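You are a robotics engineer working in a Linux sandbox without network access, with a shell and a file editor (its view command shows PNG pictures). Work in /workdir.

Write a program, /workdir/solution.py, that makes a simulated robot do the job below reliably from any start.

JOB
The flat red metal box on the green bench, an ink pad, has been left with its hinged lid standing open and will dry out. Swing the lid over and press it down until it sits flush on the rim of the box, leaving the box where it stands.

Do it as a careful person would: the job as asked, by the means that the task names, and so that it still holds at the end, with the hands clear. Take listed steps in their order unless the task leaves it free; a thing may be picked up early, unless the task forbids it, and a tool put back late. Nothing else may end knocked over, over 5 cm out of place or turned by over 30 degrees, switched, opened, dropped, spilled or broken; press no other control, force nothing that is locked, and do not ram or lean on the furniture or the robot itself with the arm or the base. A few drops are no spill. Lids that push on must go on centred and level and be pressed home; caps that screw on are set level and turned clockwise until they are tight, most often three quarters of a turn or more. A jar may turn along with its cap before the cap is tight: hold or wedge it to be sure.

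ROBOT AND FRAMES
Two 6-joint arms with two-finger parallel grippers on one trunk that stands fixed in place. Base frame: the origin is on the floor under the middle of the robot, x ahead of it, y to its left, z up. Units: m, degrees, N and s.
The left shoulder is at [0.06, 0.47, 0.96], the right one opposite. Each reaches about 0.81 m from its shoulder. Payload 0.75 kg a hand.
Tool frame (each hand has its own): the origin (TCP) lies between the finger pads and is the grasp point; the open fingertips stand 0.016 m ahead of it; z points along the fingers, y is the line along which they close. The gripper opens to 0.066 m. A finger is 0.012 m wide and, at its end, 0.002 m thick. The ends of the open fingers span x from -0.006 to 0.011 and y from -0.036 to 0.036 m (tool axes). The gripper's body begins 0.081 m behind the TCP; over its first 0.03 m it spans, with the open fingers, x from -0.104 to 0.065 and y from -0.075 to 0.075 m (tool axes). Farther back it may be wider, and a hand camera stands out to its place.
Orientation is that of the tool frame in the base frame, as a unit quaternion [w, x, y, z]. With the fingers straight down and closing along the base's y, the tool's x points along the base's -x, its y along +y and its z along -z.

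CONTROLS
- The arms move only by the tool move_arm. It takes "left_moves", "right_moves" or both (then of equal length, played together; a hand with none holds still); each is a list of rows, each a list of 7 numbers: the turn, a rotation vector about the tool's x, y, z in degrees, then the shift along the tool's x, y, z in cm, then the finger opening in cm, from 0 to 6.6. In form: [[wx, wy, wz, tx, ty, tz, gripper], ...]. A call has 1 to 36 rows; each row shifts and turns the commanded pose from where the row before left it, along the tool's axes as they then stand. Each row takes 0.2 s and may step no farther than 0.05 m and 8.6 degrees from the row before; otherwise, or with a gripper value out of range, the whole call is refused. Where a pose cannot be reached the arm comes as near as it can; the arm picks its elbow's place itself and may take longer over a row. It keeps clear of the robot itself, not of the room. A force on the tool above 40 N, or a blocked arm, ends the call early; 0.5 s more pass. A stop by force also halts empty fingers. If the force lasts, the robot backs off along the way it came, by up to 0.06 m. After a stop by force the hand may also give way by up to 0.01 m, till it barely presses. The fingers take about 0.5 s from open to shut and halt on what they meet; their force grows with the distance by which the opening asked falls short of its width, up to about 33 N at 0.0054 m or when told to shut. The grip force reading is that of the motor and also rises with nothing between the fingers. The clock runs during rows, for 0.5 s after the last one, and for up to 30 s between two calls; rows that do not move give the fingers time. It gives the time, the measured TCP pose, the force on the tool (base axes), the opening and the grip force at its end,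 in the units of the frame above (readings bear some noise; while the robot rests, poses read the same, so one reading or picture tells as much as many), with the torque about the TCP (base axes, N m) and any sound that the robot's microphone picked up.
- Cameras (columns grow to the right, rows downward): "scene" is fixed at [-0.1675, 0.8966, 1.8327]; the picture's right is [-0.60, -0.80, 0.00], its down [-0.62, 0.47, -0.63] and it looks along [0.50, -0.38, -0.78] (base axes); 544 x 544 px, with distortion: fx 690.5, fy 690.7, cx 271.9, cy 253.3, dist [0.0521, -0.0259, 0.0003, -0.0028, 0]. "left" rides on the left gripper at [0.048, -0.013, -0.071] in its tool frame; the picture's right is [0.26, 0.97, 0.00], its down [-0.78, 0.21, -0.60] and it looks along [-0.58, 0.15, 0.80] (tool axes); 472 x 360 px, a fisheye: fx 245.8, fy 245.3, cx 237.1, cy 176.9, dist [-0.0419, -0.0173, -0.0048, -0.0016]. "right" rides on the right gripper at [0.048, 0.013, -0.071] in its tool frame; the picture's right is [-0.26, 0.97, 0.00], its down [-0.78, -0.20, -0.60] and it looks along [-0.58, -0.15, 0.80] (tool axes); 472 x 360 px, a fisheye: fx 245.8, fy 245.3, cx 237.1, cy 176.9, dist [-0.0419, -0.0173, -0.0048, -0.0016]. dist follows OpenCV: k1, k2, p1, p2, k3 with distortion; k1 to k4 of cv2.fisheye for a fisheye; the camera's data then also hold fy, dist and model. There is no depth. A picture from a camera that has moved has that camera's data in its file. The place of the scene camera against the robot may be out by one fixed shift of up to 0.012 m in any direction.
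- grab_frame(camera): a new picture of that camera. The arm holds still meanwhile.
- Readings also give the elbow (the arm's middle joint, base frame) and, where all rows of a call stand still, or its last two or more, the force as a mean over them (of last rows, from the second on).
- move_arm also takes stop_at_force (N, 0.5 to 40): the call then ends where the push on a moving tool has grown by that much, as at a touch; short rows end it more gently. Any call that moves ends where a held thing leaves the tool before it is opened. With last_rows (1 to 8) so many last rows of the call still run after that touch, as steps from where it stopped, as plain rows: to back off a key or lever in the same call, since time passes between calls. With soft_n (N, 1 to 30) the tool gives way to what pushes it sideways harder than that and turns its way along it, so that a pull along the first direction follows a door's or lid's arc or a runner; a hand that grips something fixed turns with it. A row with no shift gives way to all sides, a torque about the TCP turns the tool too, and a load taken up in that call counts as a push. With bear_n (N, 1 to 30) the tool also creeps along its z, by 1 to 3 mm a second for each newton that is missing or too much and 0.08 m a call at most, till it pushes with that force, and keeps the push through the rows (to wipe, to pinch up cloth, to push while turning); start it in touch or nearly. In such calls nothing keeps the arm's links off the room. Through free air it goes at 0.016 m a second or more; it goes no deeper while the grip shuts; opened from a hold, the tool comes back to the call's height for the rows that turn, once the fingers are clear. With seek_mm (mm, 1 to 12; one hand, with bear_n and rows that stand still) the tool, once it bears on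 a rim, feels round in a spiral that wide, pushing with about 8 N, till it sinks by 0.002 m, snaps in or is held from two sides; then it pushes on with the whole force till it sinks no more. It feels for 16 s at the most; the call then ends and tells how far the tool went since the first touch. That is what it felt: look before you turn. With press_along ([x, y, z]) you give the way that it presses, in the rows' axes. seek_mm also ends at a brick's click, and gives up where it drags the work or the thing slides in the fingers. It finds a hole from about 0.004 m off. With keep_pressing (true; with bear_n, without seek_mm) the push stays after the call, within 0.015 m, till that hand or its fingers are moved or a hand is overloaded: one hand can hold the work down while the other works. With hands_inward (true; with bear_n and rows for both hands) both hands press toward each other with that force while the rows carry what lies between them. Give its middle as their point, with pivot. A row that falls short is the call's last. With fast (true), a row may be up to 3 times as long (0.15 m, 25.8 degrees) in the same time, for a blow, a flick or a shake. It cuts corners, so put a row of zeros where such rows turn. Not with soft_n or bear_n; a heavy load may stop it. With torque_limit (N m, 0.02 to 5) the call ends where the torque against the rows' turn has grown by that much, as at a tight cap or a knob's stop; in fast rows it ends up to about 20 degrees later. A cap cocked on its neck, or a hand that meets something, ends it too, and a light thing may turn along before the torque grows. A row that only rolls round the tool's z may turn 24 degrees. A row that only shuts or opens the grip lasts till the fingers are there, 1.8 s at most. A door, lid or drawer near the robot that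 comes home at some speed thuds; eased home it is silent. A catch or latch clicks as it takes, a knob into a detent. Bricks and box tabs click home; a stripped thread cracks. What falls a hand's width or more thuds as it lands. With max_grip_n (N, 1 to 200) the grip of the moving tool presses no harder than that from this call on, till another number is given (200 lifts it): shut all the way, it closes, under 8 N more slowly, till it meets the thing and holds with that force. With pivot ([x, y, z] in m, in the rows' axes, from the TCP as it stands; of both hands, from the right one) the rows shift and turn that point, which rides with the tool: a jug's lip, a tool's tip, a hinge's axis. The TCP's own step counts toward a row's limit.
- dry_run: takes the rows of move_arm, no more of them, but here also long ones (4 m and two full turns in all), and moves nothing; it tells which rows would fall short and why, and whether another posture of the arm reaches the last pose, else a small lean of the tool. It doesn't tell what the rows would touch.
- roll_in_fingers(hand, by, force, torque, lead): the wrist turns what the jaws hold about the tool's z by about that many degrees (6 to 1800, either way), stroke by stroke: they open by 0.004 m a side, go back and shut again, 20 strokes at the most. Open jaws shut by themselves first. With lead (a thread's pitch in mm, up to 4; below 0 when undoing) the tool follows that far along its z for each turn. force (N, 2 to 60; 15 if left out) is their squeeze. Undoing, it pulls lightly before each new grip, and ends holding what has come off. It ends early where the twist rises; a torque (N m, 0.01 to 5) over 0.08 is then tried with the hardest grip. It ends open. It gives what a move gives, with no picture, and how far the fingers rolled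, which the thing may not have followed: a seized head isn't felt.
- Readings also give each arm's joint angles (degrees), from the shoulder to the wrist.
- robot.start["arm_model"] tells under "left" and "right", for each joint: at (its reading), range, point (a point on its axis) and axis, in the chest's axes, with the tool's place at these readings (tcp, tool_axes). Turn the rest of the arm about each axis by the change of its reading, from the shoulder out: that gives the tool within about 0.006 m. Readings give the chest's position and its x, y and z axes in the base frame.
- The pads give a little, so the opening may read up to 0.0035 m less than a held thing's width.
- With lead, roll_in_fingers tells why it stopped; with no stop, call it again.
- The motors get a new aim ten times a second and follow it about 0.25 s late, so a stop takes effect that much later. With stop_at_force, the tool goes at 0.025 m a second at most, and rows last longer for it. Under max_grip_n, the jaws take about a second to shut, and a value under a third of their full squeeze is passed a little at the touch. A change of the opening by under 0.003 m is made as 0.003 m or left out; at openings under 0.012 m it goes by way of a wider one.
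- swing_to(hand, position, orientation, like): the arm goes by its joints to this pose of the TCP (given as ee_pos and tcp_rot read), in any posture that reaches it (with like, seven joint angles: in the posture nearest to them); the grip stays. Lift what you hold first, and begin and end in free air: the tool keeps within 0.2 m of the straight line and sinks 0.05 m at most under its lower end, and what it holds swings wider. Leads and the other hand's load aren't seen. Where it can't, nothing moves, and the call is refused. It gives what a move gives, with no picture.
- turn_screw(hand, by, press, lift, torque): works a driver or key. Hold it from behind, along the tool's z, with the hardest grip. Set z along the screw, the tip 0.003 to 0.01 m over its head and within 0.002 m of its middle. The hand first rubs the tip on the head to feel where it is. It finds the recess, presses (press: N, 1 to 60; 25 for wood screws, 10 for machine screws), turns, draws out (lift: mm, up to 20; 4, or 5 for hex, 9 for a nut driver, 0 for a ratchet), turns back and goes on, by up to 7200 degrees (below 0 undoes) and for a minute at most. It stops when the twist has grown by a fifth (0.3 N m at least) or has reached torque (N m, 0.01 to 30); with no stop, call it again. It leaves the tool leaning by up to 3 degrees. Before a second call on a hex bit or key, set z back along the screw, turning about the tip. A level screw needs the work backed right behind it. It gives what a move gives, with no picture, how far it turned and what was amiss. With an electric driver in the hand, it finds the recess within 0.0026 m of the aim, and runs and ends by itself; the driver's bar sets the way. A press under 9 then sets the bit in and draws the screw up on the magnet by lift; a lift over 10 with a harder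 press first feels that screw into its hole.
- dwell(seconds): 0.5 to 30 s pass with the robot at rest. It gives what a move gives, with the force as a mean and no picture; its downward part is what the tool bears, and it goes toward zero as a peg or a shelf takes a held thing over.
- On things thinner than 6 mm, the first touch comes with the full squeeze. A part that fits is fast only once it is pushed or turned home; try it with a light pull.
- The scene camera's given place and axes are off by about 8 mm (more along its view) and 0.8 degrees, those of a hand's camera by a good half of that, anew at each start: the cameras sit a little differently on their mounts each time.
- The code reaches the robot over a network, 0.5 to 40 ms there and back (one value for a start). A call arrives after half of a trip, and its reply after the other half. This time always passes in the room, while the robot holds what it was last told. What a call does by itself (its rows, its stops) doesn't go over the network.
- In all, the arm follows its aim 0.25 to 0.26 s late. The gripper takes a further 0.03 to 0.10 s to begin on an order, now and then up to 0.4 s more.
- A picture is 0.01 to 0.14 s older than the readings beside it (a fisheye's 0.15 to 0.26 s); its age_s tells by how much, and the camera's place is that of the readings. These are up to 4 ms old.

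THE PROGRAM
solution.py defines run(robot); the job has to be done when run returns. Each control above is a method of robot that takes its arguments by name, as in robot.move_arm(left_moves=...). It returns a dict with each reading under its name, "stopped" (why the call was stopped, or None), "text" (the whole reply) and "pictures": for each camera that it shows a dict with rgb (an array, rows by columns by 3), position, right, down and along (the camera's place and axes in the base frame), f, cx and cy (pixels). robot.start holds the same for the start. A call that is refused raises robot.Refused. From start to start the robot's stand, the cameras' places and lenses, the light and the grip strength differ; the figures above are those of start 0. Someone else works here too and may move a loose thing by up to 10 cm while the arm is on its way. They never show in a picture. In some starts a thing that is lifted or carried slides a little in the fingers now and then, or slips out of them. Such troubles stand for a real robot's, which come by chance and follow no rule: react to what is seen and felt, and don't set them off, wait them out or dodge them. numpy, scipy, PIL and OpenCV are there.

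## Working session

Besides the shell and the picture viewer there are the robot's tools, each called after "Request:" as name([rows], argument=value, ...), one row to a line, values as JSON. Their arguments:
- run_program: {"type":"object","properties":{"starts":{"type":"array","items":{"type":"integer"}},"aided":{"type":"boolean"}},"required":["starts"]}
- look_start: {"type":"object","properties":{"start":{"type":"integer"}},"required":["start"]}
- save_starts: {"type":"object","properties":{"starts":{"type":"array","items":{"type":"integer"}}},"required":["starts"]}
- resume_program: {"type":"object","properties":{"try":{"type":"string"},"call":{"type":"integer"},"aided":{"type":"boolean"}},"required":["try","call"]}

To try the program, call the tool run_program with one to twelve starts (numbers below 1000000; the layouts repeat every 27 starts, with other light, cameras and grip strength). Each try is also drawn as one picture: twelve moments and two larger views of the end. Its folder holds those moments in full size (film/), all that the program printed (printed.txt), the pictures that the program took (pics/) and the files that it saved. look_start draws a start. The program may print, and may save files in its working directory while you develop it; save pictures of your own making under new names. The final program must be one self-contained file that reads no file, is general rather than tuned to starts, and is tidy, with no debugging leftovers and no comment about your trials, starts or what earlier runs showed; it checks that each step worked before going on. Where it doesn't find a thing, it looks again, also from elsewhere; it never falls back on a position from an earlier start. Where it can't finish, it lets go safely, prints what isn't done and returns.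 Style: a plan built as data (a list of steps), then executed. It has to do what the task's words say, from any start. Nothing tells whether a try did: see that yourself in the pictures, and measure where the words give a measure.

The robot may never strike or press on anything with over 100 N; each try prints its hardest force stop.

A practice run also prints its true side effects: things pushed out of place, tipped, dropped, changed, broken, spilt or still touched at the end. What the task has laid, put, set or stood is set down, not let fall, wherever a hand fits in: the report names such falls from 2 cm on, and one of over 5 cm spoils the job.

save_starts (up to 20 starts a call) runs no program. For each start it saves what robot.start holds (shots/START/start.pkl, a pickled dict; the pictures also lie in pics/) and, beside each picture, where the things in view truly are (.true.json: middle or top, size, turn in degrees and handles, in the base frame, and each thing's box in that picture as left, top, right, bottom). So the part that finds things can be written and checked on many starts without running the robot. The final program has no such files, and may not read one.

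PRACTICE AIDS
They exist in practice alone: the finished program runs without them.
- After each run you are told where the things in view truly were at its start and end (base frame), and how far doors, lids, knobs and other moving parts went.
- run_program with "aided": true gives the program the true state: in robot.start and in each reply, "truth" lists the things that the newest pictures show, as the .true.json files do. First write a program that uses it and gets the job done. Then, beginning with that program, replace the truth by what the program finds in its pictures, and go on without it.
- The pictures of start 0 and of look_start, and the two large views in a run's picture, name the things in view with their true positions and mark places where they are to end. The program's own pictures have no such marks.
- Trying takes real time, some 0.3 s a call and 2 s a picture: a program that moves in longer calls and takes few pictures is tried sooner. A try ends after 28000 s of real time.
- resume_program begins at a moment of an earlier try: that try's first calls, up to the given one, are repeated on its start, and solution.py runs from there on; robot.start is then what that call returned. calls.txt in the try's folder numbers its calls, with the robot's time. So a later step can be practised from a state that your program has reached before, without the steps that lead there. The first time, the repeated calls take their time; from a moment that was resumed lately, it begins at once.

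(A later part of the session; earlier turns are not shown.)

```bash
cd /workdir; python3 -c "
import pickle,numpy as np,json
from PIL import Image
ims=[]
for i in range(40):
    s=pickle.load(open(f'shots/{i}/start.pkl','rb'))
    t=json.load(open(f'shots/{i}/pics/000_scene.true.json'))
    print(i,json.dumps(t)[:700]); print('    ',s['left_ee_pos'],s['right_ee_pos'],s['pictures']['scene']['position'])
    ims.append(s['pictures']['scene']['rgb'])
import os; os.makedirs('dev',exist_ok=True)
for k in range(3):
    rows=[np.hstack(ims[k*9+r*3:k*9+r*3+3]) for r in range(3)]
    Image.fromarray(np.vstack(rows)).save(f'dev/m{k}.png')
"
```

```text
0 {"time_s": 0.0, "things": [{"name": "ink pad lid", "centre": [0.58, 0.736, 0.803], "handles": [[0.591, 0.745, 0.839]], "moves": "turns", "axis": [-0.65, 0.76, 0.0], "pivot": [0.564, 0.722, 0.768], "now": 110.4, "shut_open": [0.0, 120.0], "box": [57, 274, 106, 349]}, {"name": "ink pad", "centre": [0.535, 0.697, 0.765], "size": [0.11, 0.072, 0.01], "yaw": -49.0, "tilt": 0, "foot_top_z": [0.76, 0.769], "box": [86, 300, 146, 359]}]}
     [0.3747, 0.4207, 1.0231] [0.2847, 0.0504, 0.942] [-0.1675  0.8966  1.8327]
1 {"time_s": 0.0, "things": [{"name": "ink pad lid", "centre": [0.627, 0.698, 0.803], "handles": [[0.638, 0.708, 0.839]], "moves": "turns", "axis": [-0.66, 0.75, 0.0], "pivot": [0.611, 0.684, 0.768], "now": 110.4, "shut_open": [0.0, 120.0], "box": [413, 345, 459, 399]}]}
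     [0.1738, 0.8101, 1.0563] [0.2902, 0.0054, 1.0424] [0.9428 0.2781 1.6235]
2 {"time_s": 0.0, "things": [{"name": "ink pad lid", "centre": [0.482, 0.776, 0.803], "handles": [[0.492, 0.787, 0.839]], "moves": "turns", "axis": [-0.7, 0.71, 0.0], "pivot": [0.467, 0.762, 0.768], "now": 110.4, "shut_open": [0.0, 120.0], "box": [435, 196, 471, 264]}, {"name": "ink pad", "centre": [0.439, 0.734, 0.765], "size": [0.11, 0.072, 0.01], "yaw": -45.0, "tilt": 0, "foot_top_z": [0.76, 0.769], "box": [396, 223, 446, 269]}]}
     [0.2979, 0.4412, 1.0695] [0.2852, 0.0437, 0.9423] [ 0.8625 -0.1848  1.8628]
3 {"time_s": 0.0, "things": [{"name": "ink pad lid", "centre": [0.484, 0.065, 0.803], "handles": [[0.498, 0.065, 0.839]], "moves": "turns", "axis": [0.04, 1.0, 0.0], "pivot": [0.462, 0.066, 0.768], "now": 110.4, "shut_open": [0.0, 120.0], "box": [215, 454, 356, 499]}, {"name": "ink pad", "centre": [0.424, 0.068, 0.765], "size": [0.11, 0.072, 0.01], "yaw": -93.0, "tilt": 0, "foot_top_z": [0.76, 0.769], "box": [208, 399, 337, 481]}, {"name": "module holder", "centre": [0.591, 0.461, 0.775], "size": [0.09, 0.06, 0.03], "yaw": -90.0, "tilt": 0, "foot_top_z": [0.76, 0.79]}, {"name": "tape strip", "centre": [0.59, -0.112, 0.76], "size": [0.047, 0.012, 0.0], "yaw": -93.0, "tilt": 0, "foot_top_z": [0.
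     [0.3619, 0.2092, 0.9829] [0.2849, -0.0519, 1.0469] [ 0.7905 -0.0103  1.395 ]
4 {"time_s": 0.0, "things": [{"name": "ink pad lid", "centre": [0.585, 0.727, 0.803], "handles": [[0.595, 0.738, 0.839]], "moves": "turns", "axis": [-0.77, 0.64, 0.0], "pivot": [0.572, 0.711, 0.768], "now": 110.4, "shut_open": [0.0, 120.0], "box": [79, 264, 128, 330]}, {"name": "ink pad", "centre": [0.547, 0.681, 0.765], "size": [0.11, 0.072, 0.01], "yaw": -40.0, "tilt": 0, "foot_top_z": [0.76, 0.769], "box": [105, 290, 161, 343]}]}
     [0.338, 0.3557, 0.9788] [0.2872, 0.0255, 0.9421] [-0.2434  0.6809  1.8749]
5 {"time_s": 0.0, "things": [{"name": "ink pad lid", "centre": [0.524, -0.045, 0.803], "handles": [[0.539, -0.046, 0.839]], "moves": "turns", "axis": [0.07, 1.0, 0.0], "pivot": [0.503, -0.044, 0.768], "now": 110.4, "shut_open": [0.0, 120.0], "box": [210, 368, 302, 417]}, {"name": "ink pad", "centre": [0.464, -0.041, 0.765], "size": [0.11, 0.072, 0.01], "yaw": -94.0, "tilt": 0, "foot_top_z": [0.76, 0.769], "box": [232, 354, 316, 413]}, {"name": "tape strip", "centre": [0.626, -0.225, 0.76], "size": [0.047, 0.012, 0.0], "yaw": -94.0, "tilt": 0, "foot_top_z": [0.76, 0.76], "box": [73, 446, 112, 464]}, {"name": "round sticker", "centre": [0.676, -0.164, 0.76], "size": [0.014, 0.013, 0.0], "yaw": -
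     [0.3452, 0.078, 0.9909] [0.3661, -0.2007, 1.0125] [1.1553 0.1277 1.5341]
6 {"time_s": 0.0, "things": [{"name": "ink pad lid", "centre": [0.57, -0.721, 0.803], "handles": [[0.579, -0.732, 0.839]], "moves": "turns", "axis": [0.77, 0.64, 0.0], "pivot": [0.557, -0.705, 0.768], "now": 110.4, "shut_open": [0.0, 120.0], "box": [75, 306, 125, 376]}, {"name": "ink pad", "centre": [0.532, -0.675, 0.765], "size": [0.11, 0.072, 0.01], "yaw": -141.0, "tilt": 0, "foot_top_z": [0.76, 0.769], "box": [107, 316, 170, 374]}]}
     [0.2853, -0.0485, 0.9413] [0.388, -0.4202, 1.0332] [ 1.1097 -0.3596  1.4133]
7 {"time_s": 0.0, "things": [{"name": "ink pad lid", "centre": [0.601, 0.701, 0.803], "handles": [[0.61, 0.712, 0.839]], "moves": "turns", "axis": [-0.74, 0.67, 0.0], "pivot": [0.587, 0.685, 0.768], "now": 110.4, "shut_open": [0.0, 120.0], "box": [416, 339, 460, 402]}, {"name": "module holder", "centre": [0.363, 1.036, 0.775], "size": [0.09, 0.06, 0.03], "yaw": -39.0, "tilt": 0, "foot_top_z": [0.76, 0.79], "box": [505, 262, 537, 297]}]}
     [0.174, 0.8098, 1.0668] [0.2892, 0.008, 0.9431] [1.0353 0.3172 1.4623]
8 {"time_s": 0.0, "things": [{"name": "ink pad lid", "centre": [0.639, 0.679, 0.803], "handles": [[0.65, 0.689, 0.839]], "moves": "turns", "axis": [-0.67, 0.74, 0.0], "pivot": [0.623, 0.665, 0.768], "now": 110.4, "shut_open": [0.0, 120.0], "box": [398, 364, 462, 417]}, {"name": "module holder", "centre": [0.438, 1.036, 0.775], "size": [0.09, 0.06, 0.03], "yaw": -45.0, "tilt": 0, "foot_top_z": [0.76, 0.79], "box": [554, 289, 564, 308]}]}
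     [0.1744, 0.8106, 0.9984] [0.2892, 0.0122, 0.9935] [0.9441 0.3909 1.6289]
9 {"time_s": 0.0, "things": [{"name": "ink pad lid", "centre": [0.595, 0.728, 0.803], "handles": [[0.607, 0.737, 0.839]], "moves": "turns", "axis": [-0.63, 0.78, 0.0], "pivot": [0.579, 0.715, 0.768], "now": 110.4, "shut_open": [0.0, 120.0], "box": [417, 335, 462, 392]}]}
     [0.1741, 0.8092, 1.0431] [0.2841, 0.0539, 0.9414] [0.8951 0.2902 1.6185]
10 {"time_s": 0.0, "things": [{"name": "ink pad lid", "centre": [0.546, 0.027, 0.803], "handles": [[0.56, 0.025, 0.839]], "moves": "turns", "axis": [0.09, 1.0, 0.0], "pivot": [0.525, 0.028, 0.768], "now": 110.4, "shut_open": [0.0, 120.0], "box": [191, 362, 282, 410]}, {"name": "ink pad", "centre": [0.486, 0.032, 0.765], "size": [0.11, 0.072, 0.01], "yaw": -95.0, "tilt": 0, "foot_top_z": [0.76, 0.769], "box": [214, 344, 300, 405]}, {"name": "tape strip", "centre": [0.644, -0.155, 0.76], "size": [0.047, 0.012, 0.0], "yaw": -95.0, "tilt": 0, "foot_top_z": [0.76, 0.76], "box": [57, 434, 95, 453]}, {"name": "round sticker", "centre": [0.696, -0.095, 0.76], "size": [0.014, 0.013, 0.0], "yaw": -25.0, 
     [0.323, 0.1456, 1.0403] [0.3379, -0.1053, 1.001] [1.1302 0.2178 1.5876]
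11 {"time_s": 0.0, "things": [{"name": "ink pad lid", "centre": [0.556, -0.019, 0.803], "handles": [[0.571, -0.02, 0.839]], "moves": "turns", "axis": [0.08, 1.0, 0.0], "pivot": [0.535, -0.017, 0.768], "now": 110.4, "shut_open": [0.0, 120.0], "box": [271, 372, 366, 420]}, {"name": "ink pad", "centre": [0.496, -0.014, 0.765], "size": [0.11, 0.072, 0.01], "yaw": -95.0, "tilt": 0, "foot_top_z": [0.76, 0.769], "box": [258, 364, 342, 415]}, {"name": "tape strip", "centre": [0.655, -0.201, 0.76], "size": [0.047, 0.012, 0.0], "yaw": -95.0, "tilt": 0, "foot_top_z": [0.76, 0.76], "box": [170, 515, 215, 533]}, {"name": "module holder", "centre": [0.679, 0.372, 0.775], "size": [0.09, 0.06, 0.03], "yaw": -9
     [0.3995, 0.124, 0.9722] [0.3282, -0.1329, 0.9982] [ 1.2088 -0.2877  1.4656]
12 {"time_s": 0.0, "things": [{"name": "ink pad lid", "centre": [0.475, -0.065, 0.803], "handles": [[0.49, -0.066, 0.839]], "moves": "turns", "axis": [0.02, 1.0, 0.0], "pivot": [0.454, -0.065, 0.768], "now": 110.4, "shut_open": [0.0, 120.0], "box": [148, 392, 295, 466]}, {"name": "ink pad", "centre": [0.415, -0.064, 0.765], "size": [0.11, 0.072, 0.01], "yaw": -91.0, "tilt": 0, "foot_top_z": [0.76, 0.769], "box": [189, 378, 314, 459]}, {"name": "tape strip", "centre": [0.585, -0.241, 0.76], "size": [0.047, 0.012, 0.0], "yaw": -92.0, "tilt": 0, "foot_top_z": [0.76, 0.76], "box": [-22, 539, -9, 547]}, {"name": "module holder", "centre": [0.574, 0.333, 0.775], "size": [0.09, 0.06, 0.03], "yaw": -88
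     [0.336, 0.1117, 1.0399] [0.3459, -0.2351, 0.9943] [0.8725 0.0737 1.2612]
13 {"time_s": 0.0, "things": [{"name": "ink pad lid", "centre": [0.514, 0.014, 0.803], "handles": [[0.528, 0.014, 0.839]], "moves": "turns", "axis": [0.0, 1.0, 0.0], "pivot": [0.492, 0.014, 0.768], "now": 110.4, "shut_open": [0.0, 120.0], "box": [174, 351, 265, 402]}, {"name": "ink pad", "centre": [0.453, 0.014, 0.765], "size": [0.11, 0.072, 0.01], "yaw": -90.0, "tilt": 0, "foot_top_z": [0.76, 0.769], "box": [198, 335, 285, 397]}, {"name": "tape strip", "centre": [0.627, -0.159, 0.76], "size": [0.047, 0.012, 0.0], "yaw": -91.0, "tilt": 0, "foot_top_z": [0.76, 0.76], "box": [40, 420, 77, 439]}, {"name": "round sticker", "centre": [0.673, -0.095, 0.76], "size": [0.014, 0.013, 0.0], "yaw": -20.0, 
     [0.3733, 0.1881, 0.9942] [0.4003, -0.1191, 0.9655] [1.0814 0.3011 1.5856]
14 {"time_s": 0.0, "things": [{"name": "ink pad lid", "centre": [0.529, 0.037, 0.803], "handles": [[0.544, 0.039, 0.839]], "moves": "turns", "axis": [-0.11, 0.99, 0.0], "pivot": [0.508, 0.035, 0.768], "now": 110.4, "shut_open": [0.0, 120.0], "box": [168, 448, 317, 495]}, {"name": "ink pad", "centre": [0.469, 0.031, 0.765], "size": [0.11, 0.072, 0.01], "yaw": -84.0, "tilt": 0, "foot_top_z": [0.76, 0.769], "box": [183, 420, 308, 448]}, {"name": "module holder", "centre": [0.573, 0.445, 0.775], "size": [0.09, 0.06, 0.03], "yaw": -81.0, "tilt": 0, "foot_top_z": [0.76, 0.79]}, {"name": "tape strip", "centre": [0.662, -0.121, 0.76], "size": [0.047, 0.012, 0.0], "yaw": -84.0, "tilt": 0, "foot_top_z": 
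     [0.3623, 0.2095, 1.0463] [0.3288, -0.1312, 1.0195] [0.9289 0.1072 1.2744]
15 {"time_s": 0.0, "things": [{"name": "ink pad lid", "centre": [0.499, 0.037, 0.803], "handles": [[0.513, 0.038, 0.839]], "moves": "turns", "axis": [-0.05, 1.0, 0.0], "pivot": [0.478, 0.036, 0.768], "now": 110.4, "shut_open": [0.0, 120.0], "box": [254, 400, 398, 486]}, {"name": "ink pad", "centre": [0.439, 0.034, 0.765], "size": [0.11, 0.072, 0.01], "yaw": -87.0, "tilt": 0, "foot_top_z": [0.76, 0.769], "box": [223, 379, 355, 477]}, {"name": "tape strip", "centre": [0.621, -0.13, 0.76], "size": [0.047, 0.012, 0.0], "yaw": -88.0, "tilt": 0, "foot_top_z": [0.76, 0.76]}, {"name": "module holder", "centre": [0.569, 0.441, 0.775], "size": [0.09, 0.06, 0.03], "yaw": -84.0, "tilt": 0, "foot_top_z": [0
     [0.3737, 0.1862, 1.0002] [0.3326, -0.121, 1.021] [ 0.8504 -0.1503  1.308 ]
16 {"time_s": 0.0, "things": [{"name": "ink pad lid", "centre": [0.498, 0.005, 0.803], "handles": [[0.513, 0.005, 0.839]], "moves": "turns", "axis": [0.02, 1.0, 0.0], "pivot": [0.477, 0.006, 0.768], "now": 110.4, "shut_open": [0.0, 120.0], "box": [262, 367, 354, 414]}, {"name": "ink pad", "centre": [0.438, 0.007, 0.765], "size": [0.11, 0.072, 0.01], "yaw": -91.0, "tilt": 0, "foot_top_z": [0.76, 0.769], "box": [245, 346, 331, 409]}, {"name": "module holder", "centre": [0.597, 0.403, 0.775], "size": [0.09, 0.06, 0.03], "yaw": -88.0, "tilt": 0, "foot_top_z": [0.76, 0.79]}, {"name": "tape strip", "centre": [0.608, -0.17, 0.76], "size": [0.047, 0.012, 0.0], "yaw": -92.0, "tilt": 0, "foot_top_z": [0.
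     [0.3888, 0.1527, 0.967] [0.2707, -0.104, 1.0624] [ 1.036  -0.25    1.6149]
17 {"time_s": 0.0, "things": [{"name": "ink pad lid", "centre": [0.535, -0.097, 0.803], "handles": [[0.549, -0.099, 0.839]], "moves": "turns", "axis": [0.09, 1.0, 0.0], "pivot": [0.514, -0.096, 0.768], "now": 110.4, "shut_open": [0.0, 120.0], "box": [143, 414, 287, 477]}, {"name": "ink pad", "centre": [0.475, -0.092, 0.765], "size": [0.11, 0.072, 0.01], "yaw": -95.0, "tilt": 0, "foot_top_z": [0.76, 0.769], "box": [178, 383, 304, 468]}, {"name": "tape strip", "centre": [0.633, -0.28, 0.76], "size": [0.047, 0.012, 0.0], "yaw": -96.0, "tilt": 0, "foot_top_z": [0.76, 0.76]}, {"name": "torn foam tray", "centre": [0.713, -0.442, 0.767], "size": [0.134, 0.144, 0.014], "yaw": -99.0, "tilt": 0, "foot_to
     [0.3428, 0.0896, 1.0444] [0.4238, -0.2449, 0.9655] [9.0310e-01 1.0000e-03 1.3237e+00]
18 {"time_s": 0.0, "things": [{"name": "ink pad lid", "centre": [0.505, -0.029, 0.803], "handles": [[0.52, -0.029, 0.839]], "moves": "turns", "axis": [0.02, 1.0, 0.0], "pivot": [0.484, -0.028, 0.768], "now": 110.4, "shut_open": [0.0, 120.0], "box": [155, 360, 245, 411]}, {"name": "ink pad", "centre": [0.445, -0.028, 0.765], "size": [0.11, 0.072, 0.01], "yaw": -91.0, "tilt": 0, "foot_top_z": [0.76, 0.769], "box": [182, 344, 268, 406]}, {"name": "module holder", "centre": [0.604, 0.369, 0.775], "size": [0.09, 0.06, 0.03], "yaw": -88.0, "tilt": 0, "foot_top_z": [0.76, 0.79]}, {"name": "tape strip", "centre": [0.615, -0.204, 0.76], "size": [0.047, 0.012, 0.0], "yaw": -92.0, "tilt": 0, "foot_top_z":
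     [0.388, 0.1563, 0.9723] [0.3248, -0.1402, 1.0109] [1.0653 0.2822 1.5921]
19 {"time_s": 0.0, "things": [{"name": "ink pad lid", "centre": [0.56, 0.01, 0.803], "handles": [[0.574, 0.01, 0.839]], "moves": "turns", "axis": [0.03, 1.0, 0.0], "pivot": [0.538, 0.011, 0.768], "now": 110.4, "shut_open": [0.0, 120.0], "box": [311, 427, 461, 511]}, {"name": "ink pad", "centre": [0.5, 0.012, 0.765], "size": [0.11, 0.072, 0.01], "yaw": -92.0, "tilt": 0, "foot_top_z": [0.76, 0.769], "box": [280, 413, 408, 504]}]}
     [0.2728, 0.0995, 1.067] [0.2689, -0.1082, 1.0729] [ 0.9249 -0.2285  1.2662]
20 {"time_s": 0.0, "things": [{"name": "ink pad lid", "centre": [0.51, 0.032, 0.803], "handles": [[0.525, 0.033, 0.839]], "moves": "turns", "axis": [-0.04, 1.0, 0.0], "pivot": [0.489, 0.031, 0.768], "now": 110.4, "shut_open": [0.0, 120.0], "box": [255, 429, 402, 484]}, {"name": "ink pad", "centre": [0.45, 0.03, 0.765], "size": [0.11, 0.072, 0.01], "yaw": -88.0, "tilt": 0, "foot_top_z": [0.76, 0.769], "box": [249, 403, 374, 475]}, {"name": "tape strip", "centre": [0.631, -0.136, 0.76], "size": [0.047, 0.012, 0.0], "yaw": -88.0, "tilt": 0, "foot_top_z": [0.76, 0.76]}, {"name": "auto-feed screwdriver", "centre": [0.591, -0.465, 0.782], "size": [0.33, 0.088, 0.044], "yaw": -138.0, "tilt": 1, "foot_
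     [0.3252, 0.1416, 1.0297] [0.3816, -0.1699, 0.9926] [ 0.9177 -0.0511  1.2786]
21 {"time_s": 0.0, "things": [{"name": "ink pad lid", "centre": [0.486, 0.058, 0.803], "handles": [[0.5, 0.058, 0.839]], "moves": "turns", "axis": [0.02, 1.0, 0.0], "pivot": [0.464, 0.059, 0.768], "now": 110.4, "shut_open": [0.0, 120.0], "box": [178, 453, 317, 482]}, {"name": "ink pad", "centre": [0.425, 0.06, 0.765], "size": [0.11, 0.072, 0.01], "yaw": -91.0, "tilt": 0, "foot_top_z": [0.76, 0.769], "box": [187, 396, 309, 458]}, {"name": "tape strip", "centre": [0.595, -0.117, 0.76], "size": [0.047, 0.012, 0.0], "yaw": -92.0, "tilt": 0, "foot_top_z": [0.76, 0.76]}, {"name": "module holder", "centre": [0.585, 0.456, 0.775], "size": [0.09, 0.06, 0.03], "yaw": -88.0, "tilt": 0, "foot_top_z": [0.76
     [0.3913, 0.2226, 0.9933] [0.3435, -0.0831, 0.9703] [0.7966 0.0453 1.3993]
22 {"time_s": 0.0, "things": [{"name": "ink pad lid", "centre": [0.523, -0.001, 0.803], "handles": [[0.538, -0.002, 0.839]], "moves": "turns", "axis": [0.0, 1.0, 0.0], "pivot": [0.502, -0.001, 0.768], "now": 110.4, "shut_open": [0.0, 120.0], "box": [311, 340, 395, 407]}, {"name": "ink pad", "centre": [0.463, -0.001, 0.765], "size": [0.11, 0.072, 0.01], "yaw": -90.0, "tilt": 0, "foot_top_z": [0.76, 0.769], "box": [277, 345, 354, 405]}, {"name": "tape strip", "centre": [0.636, -0.175, 0.76], "size": [0.047, 0.012, 0.0], "yaw": -91.0, "tilt": 0, "foot_top_z": [0.76, 0.76], "box": [283, 505, 322, 532]}, {"name": "round sticker", "centre": [0.683, -0.111, 0.76], "size": [0.014, 0.013, 0.0], "yaw": -
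     [0.2747, 0.094, 1.0623] [0.3725, -0.1895, 0.9907] [ 1.0711 -0.5436  1.4679]
23 {"time_s": 0.0, "things": [{"name": "ink pad lid", "centre": [0.534, 0.015, 0.803], "handles": [[0.549, 0.016, 0.839]], "moves": "turns", "axis": [-0.02, 1.0, 0.0], "pivot": [0.513, 0.015, 0.768], "now": 110.4, "shut_open": [0.0, 120.0], "box": [127, 261, 216, 369]}, {"name": "ink pad", "centre": [0.474, 0.014, 0.765], "size": [0.11, 0.072, 0.01], "yaw": -89.0, "tilt": 0, "foot_top_z": [0.76, 0.769], "box": [142, 321, 261, 416]}, {"name": "tape strip", "centre": [0.651, -0.156, 0.76], "size": [0.047, 0.012, 0.0], "yaw": -90.0, "tilt": 0, "foot_top_z": [0.76, 0.76], "box": [198, 213, 230, 234]}, {"name": "round sticker", "centre": [0.696, -0.091, 0.76], "size": [0.014, 0.013, 0.0], "yaw": -19
     [0.3704, 0.1945, 1.0076] [0.3828, -0.1679, 0.9639] [0.045  0.3309 1.4302]
24 {"time_s": 0.0, "things": [{"name": "ink pad lid", "centre": [0.529, -0.1, 0.803], "handles": [[0.544, -0.102, 0.839]], "moves": "turns", "axis": [0.12, 0.99, 0.0], "pivot": [0.508, -0.098, 0.768], "now": 110.4, "shut_open": [0.0, 120.0], "box": [200, 455, 342, 495]}, {"name": "ink pad", "centre": [0.469, -0.093, 0.765], "size": [0.11, 0.072, 0.01], "yaw": -97.0, "tilt": 0, "foot_top_z": [0.76, 0.769], "box": [203, 406, 327, 464]}, {"name": "tape strip", "centre": [0.621, -0.285, 0.76], "size": [0.047, 0.012, 0.0], "yaw": -97.0, "tilt": 0, "foot_top_z": [0.76, 0.76]}]}
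     [0.2806, 0.0753, 1.0607] [0.3651, -0.2029, 0.9731] [ 0.863  -0.1689  1.3658]
25 {"time_s": 0.0, "things": [{"name": "ink pad lid", "centre": [0.556, -0.005, 0.803], "handles": [[0.571, -0.007, 0.839]], "moves": "turns", "axis": [0.12, 0.99, 0.0], "pivot": [0.535, -0.003, 0.768], "now": 110.4, "shut_open": [0.0, 120.0], "box": [101, 452, 252, 541]}, {"name": "ink pad", "centre": [0.497, 0.002, 0.765], "size": [0.11, 0.072, 0.01], "yaw": -97.0, "tilt": 0, "foot_top_z": [0.76, 0.769], "box": [150, 429, 287, 532]}]}
     [0.3257, 0.1387, 1.0104] [0.2725, -0.1006, 1.0685] [0.929  0.1758 1.2851]
26 {"time_s": 0.0, "things": [{"name": "ink pad lid", "centre": [0.515, -0.015, 0.803], "handles": [[0.53, -0.016, 0.839]], "moves": "turns", "axis": [0.07, 1.0, 0.0], "pivot": [0.494, -0.014, 0.768], "now": 110.4, "shut_open": [0.0, 120.0], "box": [264, 385, 353, 409]}, {"name": "ink pad", "centre": [0.456, -0.011, 0.765], "size": [0.11, 0.072, 0.01], "yaw": -94.0, "tilt": 0, "foot_top_z": [0.76, 0.769], "box": [263, 357, 345, 387]}, {"name": "tape strip", "centre": [0.616, -0.196, 0.76], "size": [0.047, 0.012, 0.0], "yaw": -95.0, "tilt": 0, "foot_top_z": [0.76, 0.76], "box": [148, 497, 189, 509]}, {"name": "round sticker", "centre": [0.667, -0.135, 0.76], "size": [0.014, 0.013, 0.0], "yaw": -
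     [0.2765, 0.0892, 1.0645] [0.324, -0.1431, 1.0238] [ 1.093  -0.1162  1.6222]
27 {"time_s": 0.0, "things": [{"name": "ink pad lid", "centre": [0.58, 0.736, 0.803], "handles": [[0.591, 0.746, 0.839]], "moves": "turns", "axis": [-0.65, 0.76, 0.0], "pivot": [0.564, 0.722, 0.768], "now": 110.4, "shut_open": [0.0, 120.0], "box": [360, 423, 502, 472]}, {"name": "ink pad", "centre": [0.535, 0.697, 0.765], "size": [0.11, 0.072, 0.01], "yaw": -49.0, "tilt": 0, "foot_top_z": [0.76, 0.769], "box": [345, 391, 466, 464]}]}
     [0.3598, 0.4091, 0.9983] [0.2885, 0.0188, 0.9427] [0.9979 0.8662 1.3599]
28 {"time_s": 0.0, "things": [{"name": "ink pad lid", "centre": [0.627, 0.698, 0.803], "handles": [[0.638, 0.708, 0.839]], "moves": "turns", "axis": [-0.66, 0.75, 0.0], "pivot": [0.611, 0.684, 0.768], "now": 110.4, "shut_open": [0.0, 120.0], "box": [397, 371, 467, 427]}, {"name": "module holder", "centre": [0.429, 1.057, 0.775], "size": [0.09, 0.06, 0.03], "yaw": -45.0, "tilt": 0, "foot_top_z": [0.76, 0.79]}]}
     [0.1743, 0.811, 1.0429] [0.2842, 0.0551, 0.9422] [0.9465 0.4361 1.602 ]
29 {"time_s": 0.0, "things": [{"name": "ink pad lid", "centre": [0.482, 0.776, 0.803], "handles": [[0.492, 0.787, 0.839]], "moves": "turns", "axis": [-0.7, 0.71, 0.0], "pivot": [0.467, 0.762, 0.768], "now": 110.4, "shut_open": [0.0, 120.0], "box": [54, 297, 105, 378]}, {"name": "ink pad", "centre": [0.439, 0.734, 0.765], "size": [0.11, 0.072, 0.01], "yaw": -45.0, "tilt": 0, "foot_top_z": [0.76, 0.769], "box": [84, 333, 151, 388]}]}
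     [0.3992, 0.4348, 1.0027] [0.2858, 0.0423, 0.9427] [-0.378   1.0735  1.5725]
30 {"time_s": 0.0, "things": [{"name": "ink pad lid", "centre": [0.484, 0.065, 0.803], "handles": [[0.498, 0.065, 0.839]], "moves": "turns", "axis": [0.04, 1.0, 0.0], "pivot": [0.462, 0.066, 0.768], "now": 110.4, "shut_open": [0.0, 120.0], "box": [202, 316, 288, 396]}, {"name": "ink pad", "centre": [0.424, 0.068, 0.765], "size": [0.11, 0.072, 0.01], "yaw": -93.0, "tilt": 0, "foot_top_z": [0.76, 0.769], "box": [217, 372, 320, 439]}, {"name": "module holder", "centre": [0.591, 0.461, 0.775], "size": [0.09, 0.06, 0.03], "yaw": -90.0, "tilt": 0, "foot_top_z": [0.76, 0.79]}, {"name": "tape strip", "centre": [0.59, -0.112, 0.76], "size": [0.047, 0.012, 0.0], "yaw": -93.0, "tilt": 0, "foot_top_z": [0.
     [0.4411, 0.3178, 1.0155] [0.336, -0.1096, 1.0104] [-0.1277  0.4423  1.334 ]
31 {"time_s": 0.0, "things": [{"name": "ink pad lid", "centre": [0.585, 0.727, 0.803], "handles": [[0.595, 0.738, 0.839]], "moves": "turns", "axis": [-0.77, 0.64, 0.0], "pivot": [0.572, 0.711, 0.768], "now": 110.4, "shut_open": [0.0, 120.0], "box": [417, 274, 451, 332]}]}
     [0.3056, 0.3261, 1.0365] [0.2886, 0.0166, 0.9867] [0.9163 0.258  1.6355]
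32 {"time_s": 0.0, "things": [{"name": "ink pad lid", "centre": [0.524, -0.045, 0.803], "handles": [[0.539, -0.046, 0.839]], "moves": "turns", "axis": [0.07, 1.0, 0.0], "pivot": [0.503, -0.044, 0.768], "now": 110.4, "shut_open": [0.0, 120.0], "box": [239, 436, 385, 510]}, {"name": "ink pad", "centre": [0.464, -0.041, 0.765], "size": [0.11, 0.072, 0.01], "yaw": -94.0, "tilt": 0, "foot_top_z": [0.76, 0.769], "box": [213, 395, 351, 500]}, {"name": "module holder", "centre": [0.641, 0.348, 0.775], "size": [0.09, 0.06, 0.03], "yaw": -91.0, "tilt": 0, "foot_top_z": [0.76, 0.79]}, {"name": "tape strip", "centre": [0.626, -0.225, 0.76], "size": [0.047, 0.012, 0.0], "yaw": -94.0, "tilt": 0, "foot_top_z"
     [0.388, 0.1564, 0.9773] [0.3236, -0.1429, 1.0513] [ 0.8245 -0.2139  1.3639]
33 {"time_s": 0.0, "things": [{"name": "ink pad lid", "centre": [0.57, -0.721, 0.803], "handles": [[0.579, -0.732, 0.839]], "moves": "turns", "axis": [0.77, 0.64, 0.0], "pivot": [0.557, -0.705, 0.768], "now": 110.4, "shut_open": [0.0, 120.0], "box": [77, 307, 110, 369]}, {"name": "screwdriver direction switch", "centre": [0.098, -1.072, 0.8], "handles": [[0.098, -1.072, 0.802]], "moves": "slides", "axis": [-0.18, -0.98, 0.0], "now": -0.004, "shut_open": [-0.004, 0.004]}, {"name": "screwdriver trigger", "centre": [0.157, -1.087, 0.803], "handles": [[0.178, -1.091, 0.804]], "moves": "turns", "axis": [0.18, 0.98, 0.0], "pivot": [0.126, -1.081, 0.8], "now": -0.0, "shut_open": [0.0, 3.0], "box": [96
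     [0.2893, -0.0053, 0.9424] [0.1739, -0.8099, 0.9779] [ 0.9259 -0.116   1.4731]
34 {"time_s": 0.0, "things": [{"name": "ink pad lid", "centre": [0.601, 0.701, 0.803], "handles": [[0.61, 0.712, 0.839]], "moves": "turns", "axis": [-0.74, 0.67, 0.0], "pivot": [0.587, 0.685, 0.768], "now": 110.4, "shut_open": [0.0, 120.0], "box": [74, 207, 114, 286]}, {"name": "module holder", "centre": [0.363, 1.036, 0.775], "size": [0.09, 0.06, 0.03], "yaw": -39.0, "tilt": 0, "foot_top_z": [0.76, 0.79], "box": [-24, 467, 5, 546]}, {"name": "pass tub", "centre": [0.238, 1.195, 0.777], "size": [0.125, 0.092, 0.034], "yaw": -45.0, "tilt": 0, "foot_top_z": [0.76, 0.794]}]}
     [0.1739, 0.8098, 0.9631] [0.3537, 0.0035, 0.9632] [-0.0864  0.9639  1.5992]
35 {"time_s": 0.0, "things": [{"name": "ink pad lid", "centre": [0.639, 0.679, 0.803], "handles": [[0.65, 0.689, 0.839]], "moves": "turns", "axis": [-0.67, 0.74, 0.0], "pivot": [0.623, 0.665, 0.768], "now": 110.4, "shut_open": [0.0, 120.0], "box": [365, 266, 440, 342]}, {"name": "module holder", "centre": [0.438, 1.036, 0.775], "size": [0.09, 0.06, 0.03], "yaw": -45.0, "tilt": 0, "foot_top_z": [0.76, 0.79], "box": [226, 164, 282, 206]}]}
     [0.1743, 0.8106, 0.9853] [0.2903, 0.0137, 1.0409] [ 0.3512 -0.1026  1.6529]
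36 {"time_s": 0.0, "things": [{"name": "ink pad lid", "centre": [0.595, 0.728, 0.803], "handles": [[0.607, 0.737, 0.839]], "moves": "turns", "axis": [-0.63, 0.78, 0.0], "pivot": [0.579, 0.715, 0.768], "now": 110.4, "shut_open": [0.0, 120.0], "box": [424, 347, 475, 406]}]}
     [0.174, 0.8094, 1.0157] [0.2854, 0.0473, 0.9416] [0.9563 0.3076 1.5754]
37 {"time_s": 0.0, "things": [{"name": "ink pad lid", "centre": [0.546, 0.027, 0.803], "handles": [[0.56, 0.025, 0.839]], "moves": "turns", "axis": [0.09, 1.0, 0.0], "pivot": [0.525, 0.028, 0.768], "now": 110.4, "shut_open": [0.0, 120.0], "box": [184, 357, 273, 412]}, {"name": "ink pad", "centre": [0.486, 0.032, 0.765], "size": [0.11, 0.072, 0.01], "yaw": -95.0, "tilt": 0, "foot_top_z": [0.76, 0.769], "box": [210, 343, 296, 408]}, {"name": "tape strip", "centre": [0.644, -0.155, 0.76], "size": [0.047, 0.012, 0.0], "yaw": -95.0, "tilt": 0, "foot_top_z": [0.76, 0.76], "box": [51, 415, 87, 436]}, {"name": "round sticker", "centre": [0.696, -0.095, 0.76], "size": [0.014, 0.013, 0.0], "yaw": -25.0, 
     [0.3568, 0.2181, 1.0063] [0.3781, -0.178, 0.9963] [1.109  0.2938 1.5844]
38 {"time_s": 0.0, "things": [{"name": "ink pad lid", "centre": [0.556, -0.019, 0.803], "handles": [[0.571, -0.021, 0.839]], "moves": "turns", "axis": [0.08, 1.0, 0.0], "pivot": [0.535, -0.018, 0.768], "now": 110.4, "shut_open": [0.0, 120.0], "box": [206, 451, 345, 487]}, {"name": "ink pad", "centre": [0.496, -0.014, 0.765], "size": [0.11, 0.072, 0.01], "yaw": -95.0, "tilt": 0, "foot_top_z": [0.76, 0.769], "box": [220, 397, 343, 462]}, {"name": "tape strip", "centre": [0.655, -0.201, 0.76], "size": [0.047, 0.012, 0.0], "yaw": -95.0, "tilt": 0, "foot_top_z": [0.76, 0.76]}]}
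     [0.3353, 0.1154, 1.0346] [0.3171, -0.1579, 1.0366] [ 0.8715 -0.0265  1.3956]
39 {"time_s": 0.0, "things": [{"name": "ink pad lid", "centre": [0.475, -0.065, 0.803], "handles": [[0.49, -0.066, 0.839]], "moves": "turns", "axis": [0.02, 1.0, 0.0], "pivot": [0.454, -0.065, 0.768], "now": 110.4, "shut_open": [0.0, 120.0], "box": [258, 350, 348, 408]}, {"name": "ink pad", "centre": [0.415, -0.064, 0.765], "size": [0.11, 0.072, 0.01], "yaw": -91.0, "tilt": 0, "foot_top_z": [0.76, 0.769], "box": [235, 345, 317, 405]}, {"name": "tape strip", "centre": [0.585, -0.241, 0.76], "size": [0.047, 0.012, 0.0], "yaw": -92.0, "tilt": 0, "foot_top_z": [0.76, 0.76], "box": [189, 511, 232, 535]}, {"name": "round sticker", "centre": [0.633, -0.178, 0.76], "size": [0.014, 0.013, 0.0], "yaw": -
     [0.3444, 0.0816, 0.9963] [0.3682, -0.1985, 1.0263] [ 1.0703 -0.4226  1.4951]
```

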